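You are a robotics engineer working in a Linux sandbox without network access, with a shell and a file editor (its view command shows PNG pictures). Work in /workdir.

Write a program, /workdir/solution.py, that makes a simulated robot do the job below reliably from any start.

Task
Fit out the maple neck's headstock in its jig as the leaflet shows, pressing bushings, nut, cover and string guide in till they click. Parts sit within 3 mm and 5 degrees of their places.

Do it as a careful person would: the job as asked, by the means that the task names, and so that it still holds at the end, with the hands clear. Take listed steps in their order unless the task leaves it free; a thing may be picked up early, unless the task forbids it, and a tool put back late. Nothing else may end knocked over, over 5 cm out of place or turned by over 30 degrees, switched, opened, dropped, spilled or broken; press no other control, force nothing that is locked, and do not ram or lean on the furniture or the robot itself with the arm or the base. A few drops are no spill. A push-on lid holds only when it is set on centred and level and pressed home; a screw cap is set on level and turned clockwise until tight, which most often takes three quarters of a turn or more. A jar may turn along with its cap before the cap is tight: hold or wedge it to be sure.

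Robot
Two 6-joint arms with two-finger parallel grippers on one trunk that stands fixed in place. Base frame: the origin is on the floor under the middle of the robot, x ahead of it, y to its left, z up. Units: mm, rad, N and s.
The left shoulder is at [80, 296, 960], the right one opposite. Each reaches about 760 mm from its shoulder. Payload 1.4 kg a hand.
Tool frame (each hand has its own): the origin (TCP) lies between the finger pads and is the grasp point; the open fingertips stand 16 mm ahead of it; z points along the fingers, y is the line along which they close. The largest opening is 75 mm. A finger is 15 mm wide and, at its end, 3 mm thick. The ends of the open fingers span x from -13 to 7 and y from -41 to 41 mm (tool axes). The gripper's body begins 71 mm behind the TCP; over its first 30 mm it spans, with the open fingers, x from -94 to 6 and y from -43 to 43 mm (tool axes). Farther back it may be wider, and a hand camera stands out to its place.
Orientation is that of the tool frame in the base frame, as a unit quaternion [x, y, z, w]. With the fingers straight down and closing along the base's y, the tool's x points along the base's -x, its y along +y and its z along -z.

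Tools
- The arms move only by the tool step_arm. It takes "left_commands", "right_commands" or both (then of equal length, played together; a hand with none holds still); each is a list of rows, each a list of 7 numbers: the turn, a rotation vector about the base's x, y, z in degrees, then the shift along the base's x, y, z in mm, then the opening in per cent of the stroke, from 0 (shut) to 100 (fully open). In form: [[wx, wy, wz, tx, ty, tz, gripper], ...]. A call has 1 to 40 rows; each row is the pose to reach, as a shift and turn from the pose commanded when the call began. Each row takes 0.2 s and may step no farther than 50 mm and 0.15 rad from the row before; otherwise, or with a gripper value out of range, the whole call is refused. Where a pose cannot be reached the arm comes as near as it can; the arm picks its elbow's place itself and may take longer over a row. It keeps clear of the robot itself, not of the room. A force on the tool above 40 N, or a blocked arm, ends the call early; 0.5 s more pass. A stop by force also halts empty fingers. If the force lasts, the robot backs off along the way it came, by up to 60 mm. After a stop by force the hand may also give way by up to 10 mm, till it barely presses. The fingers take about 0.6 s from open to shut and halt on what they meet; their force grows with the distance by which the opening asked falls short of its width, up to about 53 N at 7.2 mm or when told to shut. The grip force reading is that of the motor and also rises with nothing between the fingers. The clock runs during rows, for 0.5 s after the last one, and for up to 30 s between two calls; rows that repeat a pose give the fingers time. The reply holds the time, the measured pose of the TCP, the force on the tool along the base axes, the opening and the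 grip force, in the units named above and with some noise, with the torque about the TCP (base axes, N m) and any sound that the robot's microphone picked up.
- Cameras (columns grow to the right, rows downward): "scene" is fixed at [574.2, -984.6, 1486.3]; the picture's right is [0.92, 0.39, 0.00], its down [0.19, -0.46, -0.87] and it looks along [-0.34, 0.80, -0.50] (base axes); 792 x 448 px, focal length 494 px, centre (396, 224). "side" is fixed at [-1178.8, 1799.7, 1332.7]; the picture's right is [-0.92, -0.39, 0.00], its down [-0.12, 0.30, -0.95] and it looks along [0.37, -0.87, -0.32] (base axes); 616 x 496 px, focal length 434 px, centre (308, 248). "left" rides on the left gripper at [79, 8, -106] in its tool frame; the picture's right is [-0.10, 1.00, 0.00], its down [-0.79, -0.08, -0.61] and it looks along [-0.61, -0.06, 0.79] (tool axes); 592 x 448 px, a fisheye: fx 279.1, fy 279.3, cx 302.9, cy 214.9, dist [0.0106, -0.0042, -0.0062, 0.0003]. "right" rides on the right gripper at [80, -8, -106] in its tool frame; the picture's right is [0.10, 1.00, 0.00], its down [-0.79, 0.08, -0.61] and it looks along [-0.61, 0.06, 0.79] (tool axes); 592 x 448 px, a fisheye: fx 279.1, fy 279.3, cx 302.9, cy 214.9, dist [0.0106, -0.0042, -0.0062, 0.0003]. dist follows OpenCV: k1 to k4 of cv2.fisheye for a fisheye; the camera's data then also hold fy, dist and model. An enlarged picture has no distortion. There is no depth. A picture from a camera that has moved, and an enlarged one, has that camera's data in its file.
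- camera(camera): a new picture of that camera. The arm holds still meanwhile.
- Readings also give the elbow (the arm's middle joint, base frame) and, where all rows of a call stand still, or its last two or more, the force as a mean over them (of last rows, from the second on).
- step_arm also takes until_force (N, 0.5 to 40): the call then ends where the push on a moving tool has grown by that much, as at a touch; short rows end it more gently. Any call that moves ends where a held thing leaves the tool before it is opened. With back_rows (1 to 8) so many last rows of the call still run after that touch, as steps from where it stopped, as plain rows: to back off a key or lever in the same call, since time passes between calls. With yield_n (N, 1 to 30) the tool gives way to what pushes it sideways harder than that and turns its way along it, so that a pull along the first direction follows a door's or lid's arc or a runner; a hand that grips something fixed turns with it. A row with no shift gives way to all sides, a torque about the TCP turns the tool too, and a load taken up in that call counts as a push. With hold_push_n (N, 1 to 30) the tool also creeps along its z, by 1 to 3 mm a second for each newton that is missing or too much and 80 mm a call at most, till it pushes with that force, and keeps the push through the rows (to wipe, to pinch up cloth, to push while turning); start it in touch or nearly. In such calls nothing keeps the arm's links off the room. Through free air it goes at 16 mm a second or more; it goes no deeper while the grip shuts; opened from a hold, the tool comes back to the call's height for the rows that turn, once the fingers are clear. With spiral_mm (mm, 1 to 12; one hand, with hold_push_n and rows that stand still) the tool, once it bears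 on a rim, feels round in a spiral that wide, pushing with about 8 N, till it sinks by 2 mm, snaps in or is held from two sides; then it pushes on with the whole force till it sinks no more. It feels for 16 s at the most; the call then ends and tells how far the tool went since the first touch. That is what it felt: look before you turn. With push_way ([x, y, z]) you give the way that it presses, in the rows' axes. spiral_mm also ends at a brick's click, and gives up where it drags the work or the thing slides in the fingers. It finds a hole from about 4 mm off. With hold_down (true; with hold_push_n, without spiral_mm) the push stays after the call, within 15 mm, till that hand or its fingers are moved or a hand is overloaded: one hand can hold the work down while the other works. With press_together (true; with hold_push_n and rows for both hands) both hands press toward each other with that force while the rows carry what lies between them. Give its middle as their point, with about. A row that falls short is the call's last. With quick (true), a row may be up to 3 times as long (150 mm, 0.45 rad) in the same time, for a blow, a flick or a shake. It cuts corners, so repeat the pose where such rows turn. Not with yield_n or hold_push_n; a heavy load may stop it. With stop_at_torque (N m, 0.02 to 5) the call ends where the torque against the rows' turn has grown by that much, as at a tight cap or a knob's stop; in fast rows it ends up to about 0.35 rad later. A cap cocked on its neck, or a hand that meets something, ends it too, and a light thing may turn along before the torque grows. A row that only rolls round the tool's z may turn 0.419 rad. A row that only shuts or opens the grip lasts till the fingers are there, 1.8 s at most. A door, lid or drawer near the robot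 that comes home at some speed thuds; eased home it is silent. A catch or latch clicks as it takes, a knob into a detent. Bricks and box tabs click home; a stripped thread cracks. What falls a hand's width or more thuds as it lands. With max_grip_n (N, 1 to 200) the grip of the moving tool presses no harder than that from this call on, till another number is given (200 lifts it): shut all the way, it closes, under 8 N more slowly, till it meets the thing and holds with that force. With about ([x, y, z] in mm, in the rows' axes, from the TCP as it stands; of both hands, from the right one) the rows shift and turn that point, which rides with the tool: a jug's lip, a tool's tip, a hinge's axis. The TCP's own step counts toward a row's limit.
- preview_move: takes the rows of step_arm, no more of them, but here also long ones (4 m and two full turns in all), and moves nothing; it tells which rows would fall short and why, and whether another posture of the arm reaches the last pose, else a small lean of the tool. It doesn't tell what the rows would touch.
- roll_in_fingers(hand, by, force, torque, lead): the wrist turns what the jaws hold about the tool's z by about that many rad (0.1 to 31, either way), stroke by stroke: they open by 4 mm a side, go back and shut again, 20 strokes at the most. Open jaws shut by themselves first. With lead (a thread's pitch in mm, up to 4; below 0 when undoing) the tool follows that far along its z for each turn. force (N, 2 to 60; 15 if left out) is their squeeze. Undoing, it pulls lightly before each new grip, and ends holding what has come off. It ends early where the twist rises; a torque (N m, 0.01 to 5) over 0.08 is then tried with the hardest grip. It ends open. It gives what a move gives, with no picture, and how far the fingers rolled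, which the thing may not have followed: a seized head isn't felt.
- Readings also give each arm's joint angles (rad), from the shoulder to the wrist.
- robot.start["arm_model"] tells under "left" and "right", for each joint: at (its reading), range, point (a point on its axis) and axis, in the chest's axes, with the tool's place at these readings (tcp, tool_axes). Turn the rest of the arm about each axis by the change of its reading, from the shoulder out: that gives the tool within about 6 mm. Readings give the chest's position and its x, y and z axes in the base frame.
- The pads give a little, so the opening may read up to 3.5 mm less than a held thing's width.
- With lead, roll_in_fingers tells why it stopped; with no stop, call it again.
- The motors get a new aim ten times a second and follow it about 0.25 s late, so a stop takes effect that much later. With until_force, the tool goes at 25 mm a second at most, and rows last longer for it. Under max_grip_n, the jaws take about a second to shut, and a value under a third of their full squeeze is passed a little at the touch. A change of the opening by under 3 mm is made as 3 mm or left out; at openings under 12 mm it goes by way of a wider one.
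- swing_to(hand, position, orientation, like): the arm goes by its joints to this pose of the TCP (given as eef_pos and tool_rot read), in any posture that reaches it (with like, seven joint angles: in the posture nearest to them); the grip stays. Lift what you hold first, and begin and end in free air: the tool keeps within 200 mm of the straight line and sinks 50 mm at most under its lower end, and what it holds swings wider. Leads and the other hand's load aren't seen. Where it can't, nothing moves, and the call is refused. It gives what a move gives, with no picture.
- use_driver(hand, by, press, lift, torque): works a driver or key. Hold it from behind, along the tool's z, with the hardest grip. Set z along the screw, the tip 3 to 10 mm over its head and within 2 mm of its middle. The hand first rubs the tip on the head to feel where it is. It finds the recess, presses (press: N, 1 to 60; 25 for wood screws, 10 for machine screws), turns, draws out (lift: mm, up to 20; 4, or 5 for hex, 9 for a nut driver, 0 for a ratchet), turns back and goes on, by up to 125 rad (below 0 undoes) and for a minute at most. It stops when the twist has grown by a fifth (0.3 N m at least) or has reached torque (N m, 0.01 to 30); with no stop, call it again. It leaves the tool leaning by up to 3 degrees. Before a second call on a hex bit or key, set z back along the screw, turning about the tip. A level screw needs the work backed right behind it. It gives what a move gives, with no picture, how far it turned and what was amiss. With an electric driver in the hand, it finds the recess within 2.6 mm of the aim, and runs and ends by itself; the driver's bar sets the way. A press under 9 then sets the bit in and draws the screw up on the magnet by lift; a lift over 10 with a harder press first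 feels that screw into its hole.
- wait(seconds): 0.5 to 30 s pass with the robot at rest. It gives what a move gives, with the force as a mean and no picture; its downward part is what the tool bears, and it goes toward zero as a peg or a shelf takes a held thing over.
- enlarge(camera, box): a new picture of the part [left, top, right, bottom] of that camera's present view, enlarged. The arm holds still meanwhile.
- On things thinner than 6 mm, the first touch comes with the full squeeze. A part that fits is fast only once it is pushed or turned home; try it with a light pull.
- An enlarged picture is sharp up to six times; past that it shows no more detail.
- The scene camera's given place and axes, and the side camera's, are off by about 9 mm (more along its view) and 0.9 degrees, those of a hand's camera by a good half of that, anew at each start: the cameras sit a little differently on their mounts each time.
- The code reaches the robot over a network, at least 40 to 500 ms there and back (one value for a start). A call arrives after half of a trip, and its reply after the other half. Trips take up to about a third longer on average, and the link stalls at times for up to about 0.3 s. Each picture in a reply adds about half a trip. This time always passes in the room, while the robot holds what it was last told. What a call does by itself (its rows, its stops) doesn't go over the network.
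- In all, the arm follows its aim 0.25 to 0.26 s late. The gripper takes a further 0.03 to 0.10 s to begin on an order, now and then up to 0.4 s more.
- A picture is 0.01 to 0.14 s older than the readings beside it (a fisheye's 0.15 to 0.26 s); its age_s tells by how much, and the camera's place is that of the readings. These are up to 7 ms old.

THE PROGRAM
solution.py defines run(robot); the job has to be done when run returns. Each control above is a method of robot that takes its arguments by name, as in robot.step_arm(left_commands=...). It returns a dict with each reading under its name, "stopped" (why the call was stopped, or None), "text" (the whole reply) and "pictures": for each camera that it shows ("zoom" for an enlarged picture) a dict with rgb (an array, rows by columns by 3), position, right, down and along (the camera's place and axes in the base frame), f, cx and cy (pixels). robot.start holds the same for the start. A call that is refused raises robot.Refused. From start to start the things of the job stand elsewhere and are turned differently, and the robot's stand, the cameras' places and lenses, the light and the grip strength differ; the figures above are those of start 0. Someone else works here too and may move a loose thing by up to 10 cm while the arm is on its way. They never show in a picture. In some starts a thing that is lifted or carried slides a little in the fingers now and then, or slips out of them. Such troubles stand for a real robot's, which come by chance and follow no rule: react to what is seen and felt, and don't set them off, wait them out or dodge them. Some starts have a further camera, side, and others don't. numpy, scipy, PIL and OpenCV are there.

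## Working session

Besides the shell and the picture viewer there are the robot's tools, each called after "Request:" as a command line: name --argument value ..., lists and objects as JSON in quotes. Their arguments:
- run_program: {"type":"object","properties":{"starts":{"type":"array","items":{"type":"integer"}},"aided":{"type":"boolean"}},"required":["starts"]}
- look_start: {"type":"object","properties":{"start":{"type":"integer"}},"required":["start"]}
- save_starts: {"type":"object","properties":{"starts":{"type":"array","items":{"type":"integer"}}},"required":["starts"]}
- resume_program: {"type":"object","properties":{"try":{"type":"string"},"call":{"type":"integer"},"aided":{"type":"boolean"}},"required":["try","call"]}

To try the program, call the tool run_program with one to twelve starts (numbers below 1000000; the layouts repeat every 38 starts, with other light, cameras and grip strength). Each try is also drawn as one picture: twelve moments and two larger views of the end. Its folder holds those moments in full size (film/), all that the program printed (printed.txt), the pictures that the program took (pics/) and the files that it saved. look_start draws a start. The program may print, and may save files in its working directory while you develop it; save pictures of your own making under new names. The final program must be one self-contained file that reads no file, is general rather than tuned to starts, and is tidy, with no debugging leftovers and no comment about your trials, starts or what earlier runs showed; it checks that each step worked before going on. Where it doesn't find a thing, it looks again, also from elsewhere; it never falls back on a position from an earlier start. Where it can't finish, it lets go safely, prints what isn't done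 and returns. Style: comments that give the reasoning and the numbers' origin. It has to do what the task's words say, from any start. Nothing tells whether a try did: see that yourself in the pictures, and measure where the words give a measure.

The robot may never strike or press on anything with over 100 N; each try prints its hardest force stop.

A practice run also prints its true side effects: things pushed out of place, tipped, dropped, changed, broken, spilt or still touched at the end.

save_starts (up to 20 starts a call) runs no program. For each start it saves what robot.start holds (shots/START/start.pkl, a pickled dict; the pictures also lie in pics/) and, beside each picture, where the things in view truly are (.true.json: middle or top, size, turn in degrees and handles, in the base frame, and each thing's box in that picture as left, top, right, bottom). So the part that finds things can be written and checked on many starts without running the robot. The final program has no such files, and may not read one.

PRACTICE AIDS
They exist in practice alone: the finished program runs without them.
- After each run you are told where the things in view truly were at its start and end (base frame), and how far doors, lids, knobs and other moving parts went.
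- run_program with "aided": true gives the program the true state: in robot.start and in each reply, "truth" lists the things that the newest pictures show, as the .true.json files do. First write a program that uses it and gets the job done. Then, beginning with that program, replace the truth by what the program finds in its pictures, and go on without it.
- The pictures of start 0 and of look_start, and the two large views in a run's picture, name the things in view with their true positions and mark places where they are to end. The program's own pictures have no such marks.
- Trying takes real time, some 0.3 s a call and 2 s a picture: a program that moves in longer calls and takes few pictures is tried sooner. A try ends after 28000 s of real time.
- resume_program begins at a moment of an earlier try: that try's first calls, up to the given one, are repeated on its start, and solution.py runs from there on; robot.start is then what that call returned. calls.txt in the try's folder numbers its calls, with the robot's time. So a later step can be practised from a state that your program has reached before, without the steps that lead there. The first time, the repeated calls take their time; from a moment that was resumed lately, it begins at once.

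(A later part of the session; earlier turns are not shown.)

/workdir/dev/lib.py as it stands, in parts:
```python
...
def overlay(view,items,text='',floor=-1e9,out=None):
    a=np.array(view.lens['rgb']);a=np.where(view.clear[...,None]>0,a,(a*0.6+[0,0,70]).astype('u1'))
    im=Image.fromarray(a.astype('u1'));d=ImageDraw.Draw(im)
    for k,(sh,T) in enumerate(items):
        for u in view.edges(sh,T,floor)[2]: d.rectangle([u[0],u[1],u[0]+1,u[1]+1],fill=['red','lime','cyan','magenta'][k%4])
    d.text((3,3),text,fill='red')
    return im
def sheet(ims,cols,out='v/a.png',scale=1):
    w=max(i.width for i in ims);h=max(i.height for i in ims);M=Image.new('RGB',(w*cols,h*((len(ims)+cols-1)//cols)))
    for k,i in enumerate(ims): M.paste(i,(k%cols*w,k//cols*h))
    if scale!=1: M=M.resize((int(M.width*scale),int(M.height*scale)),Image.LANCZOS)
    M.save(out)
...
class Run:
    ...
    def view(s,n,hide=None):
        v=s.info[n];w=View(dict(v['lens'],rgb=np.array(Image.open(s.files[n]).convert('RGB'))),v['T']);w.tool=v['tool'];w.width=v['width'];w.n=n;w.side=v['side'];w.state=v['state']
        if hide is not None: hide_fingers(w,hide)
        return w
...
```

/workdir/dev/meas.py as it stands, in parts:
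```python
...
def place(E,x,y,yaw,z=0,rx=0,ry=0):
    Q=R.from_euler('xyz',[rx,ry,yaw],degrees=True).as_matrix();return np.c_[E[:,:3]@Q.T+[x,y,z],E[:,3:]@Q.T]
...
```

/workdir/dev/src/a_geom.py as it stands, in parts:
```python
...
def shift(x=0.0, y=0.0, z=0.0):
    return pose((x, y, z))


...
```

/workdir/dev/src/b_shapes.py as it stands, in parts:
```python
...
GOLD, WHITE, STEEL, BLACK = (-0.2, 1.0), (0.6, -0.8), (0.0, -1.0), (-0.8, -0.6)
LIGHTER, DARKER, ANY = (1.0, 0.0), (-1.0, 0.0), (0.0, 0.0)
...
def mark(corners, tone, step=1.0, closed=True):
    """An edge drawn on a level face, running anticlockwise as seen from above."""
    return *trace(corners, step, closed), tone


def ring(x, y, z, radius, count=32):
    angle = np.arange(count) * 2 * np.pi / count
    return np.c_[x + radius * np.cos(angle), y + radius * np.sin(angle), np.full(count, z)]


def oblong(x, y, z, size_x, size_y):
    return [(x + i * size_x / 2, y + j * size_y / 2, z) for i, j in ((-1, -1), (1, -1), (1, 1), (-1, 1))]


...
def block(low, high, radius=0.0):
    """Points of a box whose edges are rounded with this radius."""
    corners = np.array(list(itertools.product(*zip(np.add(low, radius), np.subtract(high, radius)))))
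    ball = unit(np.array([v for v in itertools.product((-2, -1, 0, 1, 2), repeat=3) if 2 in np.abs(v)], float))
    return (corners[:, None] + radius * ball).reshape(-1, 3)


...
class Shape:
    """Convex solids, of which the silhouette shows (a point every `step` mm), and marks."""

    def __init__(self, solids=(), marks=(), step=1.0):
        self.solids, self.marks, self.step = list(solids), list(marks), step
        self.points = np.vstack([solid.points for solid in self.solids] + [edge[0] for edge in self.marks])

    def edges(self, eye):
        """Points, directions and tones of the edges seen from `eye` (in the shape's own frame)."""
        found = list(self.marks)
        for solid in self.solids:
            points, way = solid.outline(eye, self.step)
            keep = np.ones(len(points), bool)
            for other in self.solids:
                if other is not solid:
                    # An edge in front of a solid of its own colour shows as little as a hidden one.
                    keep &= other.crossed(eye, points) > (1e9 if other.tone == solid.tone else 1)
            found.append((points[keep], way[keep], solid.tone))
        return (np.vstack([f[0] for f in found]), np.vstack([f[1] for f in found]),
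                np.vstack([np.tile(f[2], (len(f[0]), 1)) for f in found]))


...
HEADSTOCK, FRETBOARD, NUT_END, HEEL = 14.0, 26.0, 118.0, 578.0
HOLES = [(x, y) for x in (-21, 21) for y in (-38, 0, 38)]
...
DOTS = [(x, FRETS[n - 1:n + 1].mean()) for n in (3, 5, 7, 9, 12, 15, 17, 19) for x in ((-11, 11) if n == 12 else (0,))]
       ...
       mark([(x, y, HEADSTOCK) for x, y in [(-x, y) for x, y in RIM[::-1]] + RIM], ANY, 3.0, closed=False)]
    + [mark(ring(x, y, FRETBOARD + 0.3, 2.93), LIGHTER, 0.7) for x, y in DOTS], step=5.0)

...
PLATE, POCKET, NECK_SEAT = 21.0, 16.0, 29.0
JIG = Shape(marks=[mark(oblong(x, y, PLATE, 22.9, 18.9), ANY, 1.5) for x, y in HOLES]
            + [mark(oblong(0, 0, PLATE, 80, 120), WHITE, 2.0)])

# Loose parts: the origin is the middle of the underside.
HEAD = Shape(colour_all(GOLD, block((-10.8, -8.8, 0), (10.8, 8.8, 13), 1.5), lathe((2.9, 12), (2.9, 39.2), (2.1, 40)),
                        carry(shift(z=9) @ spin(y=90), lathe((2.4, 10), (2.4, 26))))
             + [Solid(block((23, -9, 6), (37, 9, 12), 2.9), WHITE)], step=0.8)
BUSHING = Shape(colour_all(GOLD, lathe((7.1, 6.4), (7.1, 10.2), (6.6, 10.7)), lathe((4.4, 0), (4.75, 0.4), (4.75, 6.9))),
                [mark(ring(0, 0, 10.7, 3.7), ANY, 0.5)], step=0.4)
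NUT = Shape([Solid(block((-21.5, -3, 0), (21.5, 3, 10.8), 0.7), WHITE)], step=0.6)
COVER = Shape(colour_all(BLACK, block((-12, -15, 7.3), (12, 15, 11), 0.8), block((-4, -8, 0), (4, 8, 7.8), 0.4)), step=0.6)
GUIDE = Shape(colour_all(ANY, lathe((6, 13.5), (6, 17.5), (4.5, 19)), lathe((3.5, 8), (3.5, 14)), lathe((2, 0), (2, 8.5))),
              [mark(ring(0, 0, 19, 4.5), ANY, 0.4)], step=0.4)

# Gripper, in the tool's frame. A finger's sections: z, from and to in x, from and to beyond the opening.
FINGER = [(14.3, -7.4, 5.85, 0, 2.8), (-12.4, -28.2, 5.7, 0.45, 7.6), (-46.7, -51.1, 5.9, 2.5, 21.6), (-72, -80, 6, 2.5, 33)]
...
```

View /workdir/v/a.png

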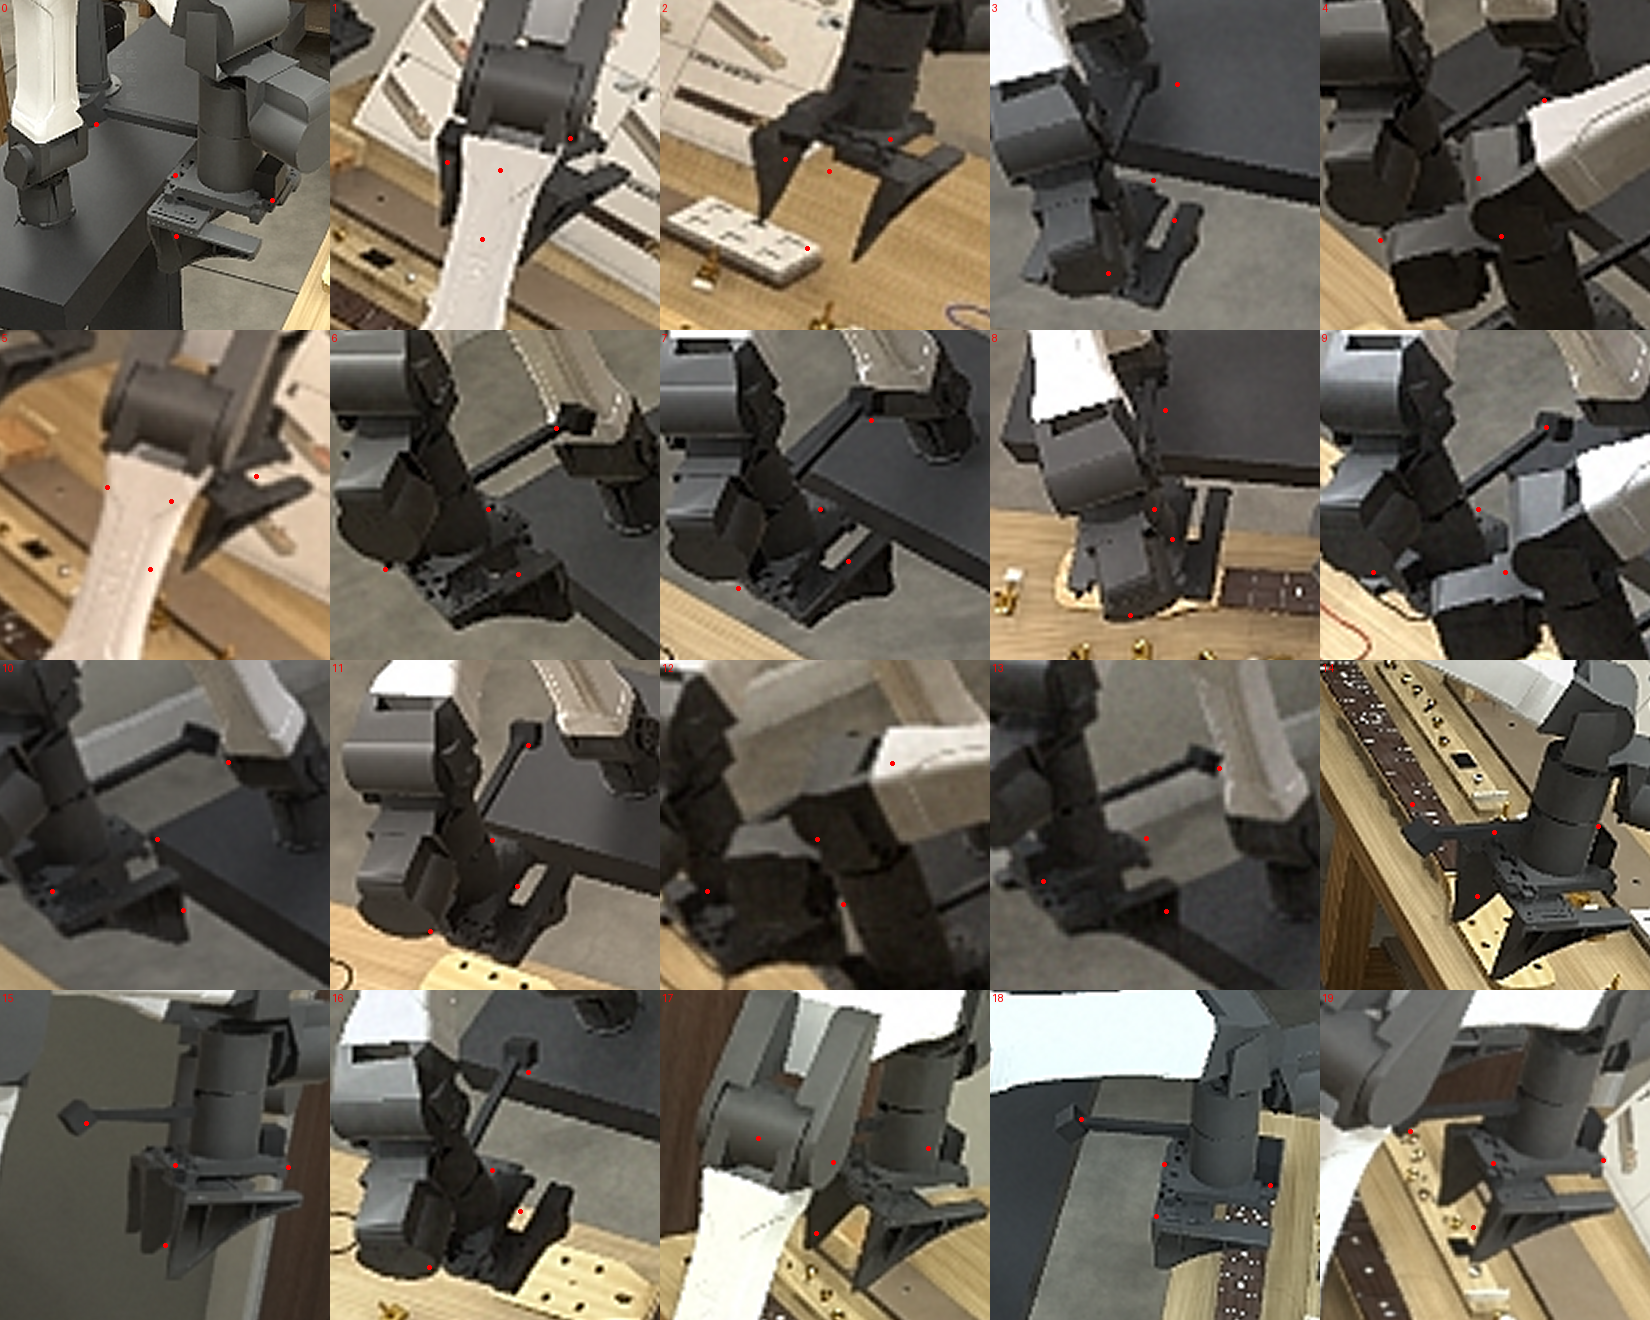

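```bash
cd /workdir/dev; python3 - <<'E'
import re
p='src/b_shapes.py';s=open(p).read()
s=s.replace('''    """Convex solids, of which the silhouette shows (a point every `step` mm), and marks."""

    def __init__(self, solids=(), marks=(), step=1.0):
        self.solids, self.marks, self.step = list(solids), list(marks), step
''','''    """Convex solids, of which the silhouette shows (a point every `step` mm), and marks.

    `bulk` lists the convex bodies that the hand must keep clear of, where these are not the solids.
    """

    def __init__(self, solids=(), marks=(), step=1.0, bulk=None):
        self.solids, self.marks, self.step = list(solids), list(marks), step
        self.bulk = [np.array(body, float) for body in bulk or [solid.points for solid in self.solids]]
''')
s=s.replace('''for x, y in DOTS], step=5.0)''','''for x, y in DOTS], step=5.0,
    bulk=[block((-36, -68, 0), (36, 94, HEADSTOCK)), block((-23, 102, 0), (23, 111, 24.6)),
          block((-26, NUT_END, 0), (26, 350, FRETBOARD)), block((-29, 350, 0), (29, HEEL, FRETBOARD))])''')
s=s.replace('''JIG = Shape(marks=[mark(oblong(x, y, PLATE, 22.9, 18.9), ANY, 1.5) for x, y in HOLES]
            + [mark(oblong(0, 0, PLATE, 80, 120), WHITE, 2.0)])
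''','''JIG = Shape(marks=[mark(oblong(x, y, PLATE, 22.9, 18.9), ANY, 1.5) for x, y in HOLES]
            + [mark(oblong(0, 0, PLATE, 80, 120), WHITE, 2.0)],
            bulk=[block((-40, -62, 0), (40, 580, 10)), block((-40, -60, 0), (40, 60, PLATE)),
                  block((-40, 508, 0), (40, 568, 42))]
            # The leaflet's stand leans away behind the jig.
            + [block((65 + 0.55 * z, -20, 0), (400, 540, z + 40)) for z in range(0, 320, 40)])
CRADLE = Shape(marks=[mark(oblong(x, 538, 42, 8, 60), ANY, 1.5) for x in (-35.5, 35.5)]
               + [mark([(x, -10, 0) for x in (0, 1)], ANY, closed=False)])

# Rack: the origin lies on the bench, below the cover's place. It stands beside the jig.
RACK_TOP, RACK_BY_JIG = 12.0, shift(-100, 368)
PINS = [(0, 50 + 37 * k) for k in range(6)]
RACK = Shape(marks=[mark(oblong(0, 77.5, RACK_TOP, 40, 345), ANY, 2.0)],
             bulk=[block((-20, -95, 0), (20, 250, RACK_TOP))] + [ring(x, y, RACK_TOP + 6, 2.5, 8) for x, y in PINS])
''')
open(p,'w').write(s)
E
cat > t.py <<'E'
exec(open('dev/lib.py').read())
r=Run('runs/014_start5');print(r.log.keys(),r.log['shots'][:30]);print(list(r.info))
ims=[overlay(r.view(n),[(RACK,r.log['jig']@RACK_BY_JIG),(CRADLE,r.log['jig'])],str(n)) for n,p in r.log['shots'][:18]]
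sheet(ims,6,scale=.6)
E
cd ..; python3 dev/t.py
```

```text
dict_keys(['calls', 'views', 'notes', 'n', 'shots', 'cal', 'mount', 'neck', 'jig', 'start']) [(70, array([425.,  55., 755.])), (72, array([425.,  55., 755.])), (74, array([425.,  55., 755.])), (76, array([425.,  55., 755.])), (78, array([425., 135., 753.])), (80, array([425., 135., 753.])), (82, array([425., 135., 753.])), (84, array([425., 135., 753.])), (86, array([425., 225., 753.])), (88, array([425., 225., 753.])), (90, array([425., 225., 753.])), (92, array([425., 225., 753.])), (94, array([519.46, 294.56, 774.55])), (96, array([519.46, 294.56, 774.55])), (98, array([519.46, 294.56, 774.55])), (100, array([519.46, 294.56, 774.55])), (103, array([ 309.04, -134.7 ,  764.05])), (105, array([ 309.04, -134.7 ,  764.05])), (107, array([ 309.04, -134.7 ,  764.05])), (109, array([ 309.04, -134.7 ,  764.05])), (111, array([ 309.04, -134.7 ,  764.05])), (113, array([ 309.04, -134.7 ,  764.05]))]
[4, 6, 8, 10, 12, 14, 16, 18, 20, 22, 24, 26, 28, 30, 32, 34, 36, 38, 40, 42, 46, 47, 50, 51, 54, 59, 60, 63, 64, 67, 70, 72, 74, 76, 78, 80, 82, 84, 86, 88, 90, 92, 94, 96, 98, 100, 103, 105, 107, 109, 111, 113]
```

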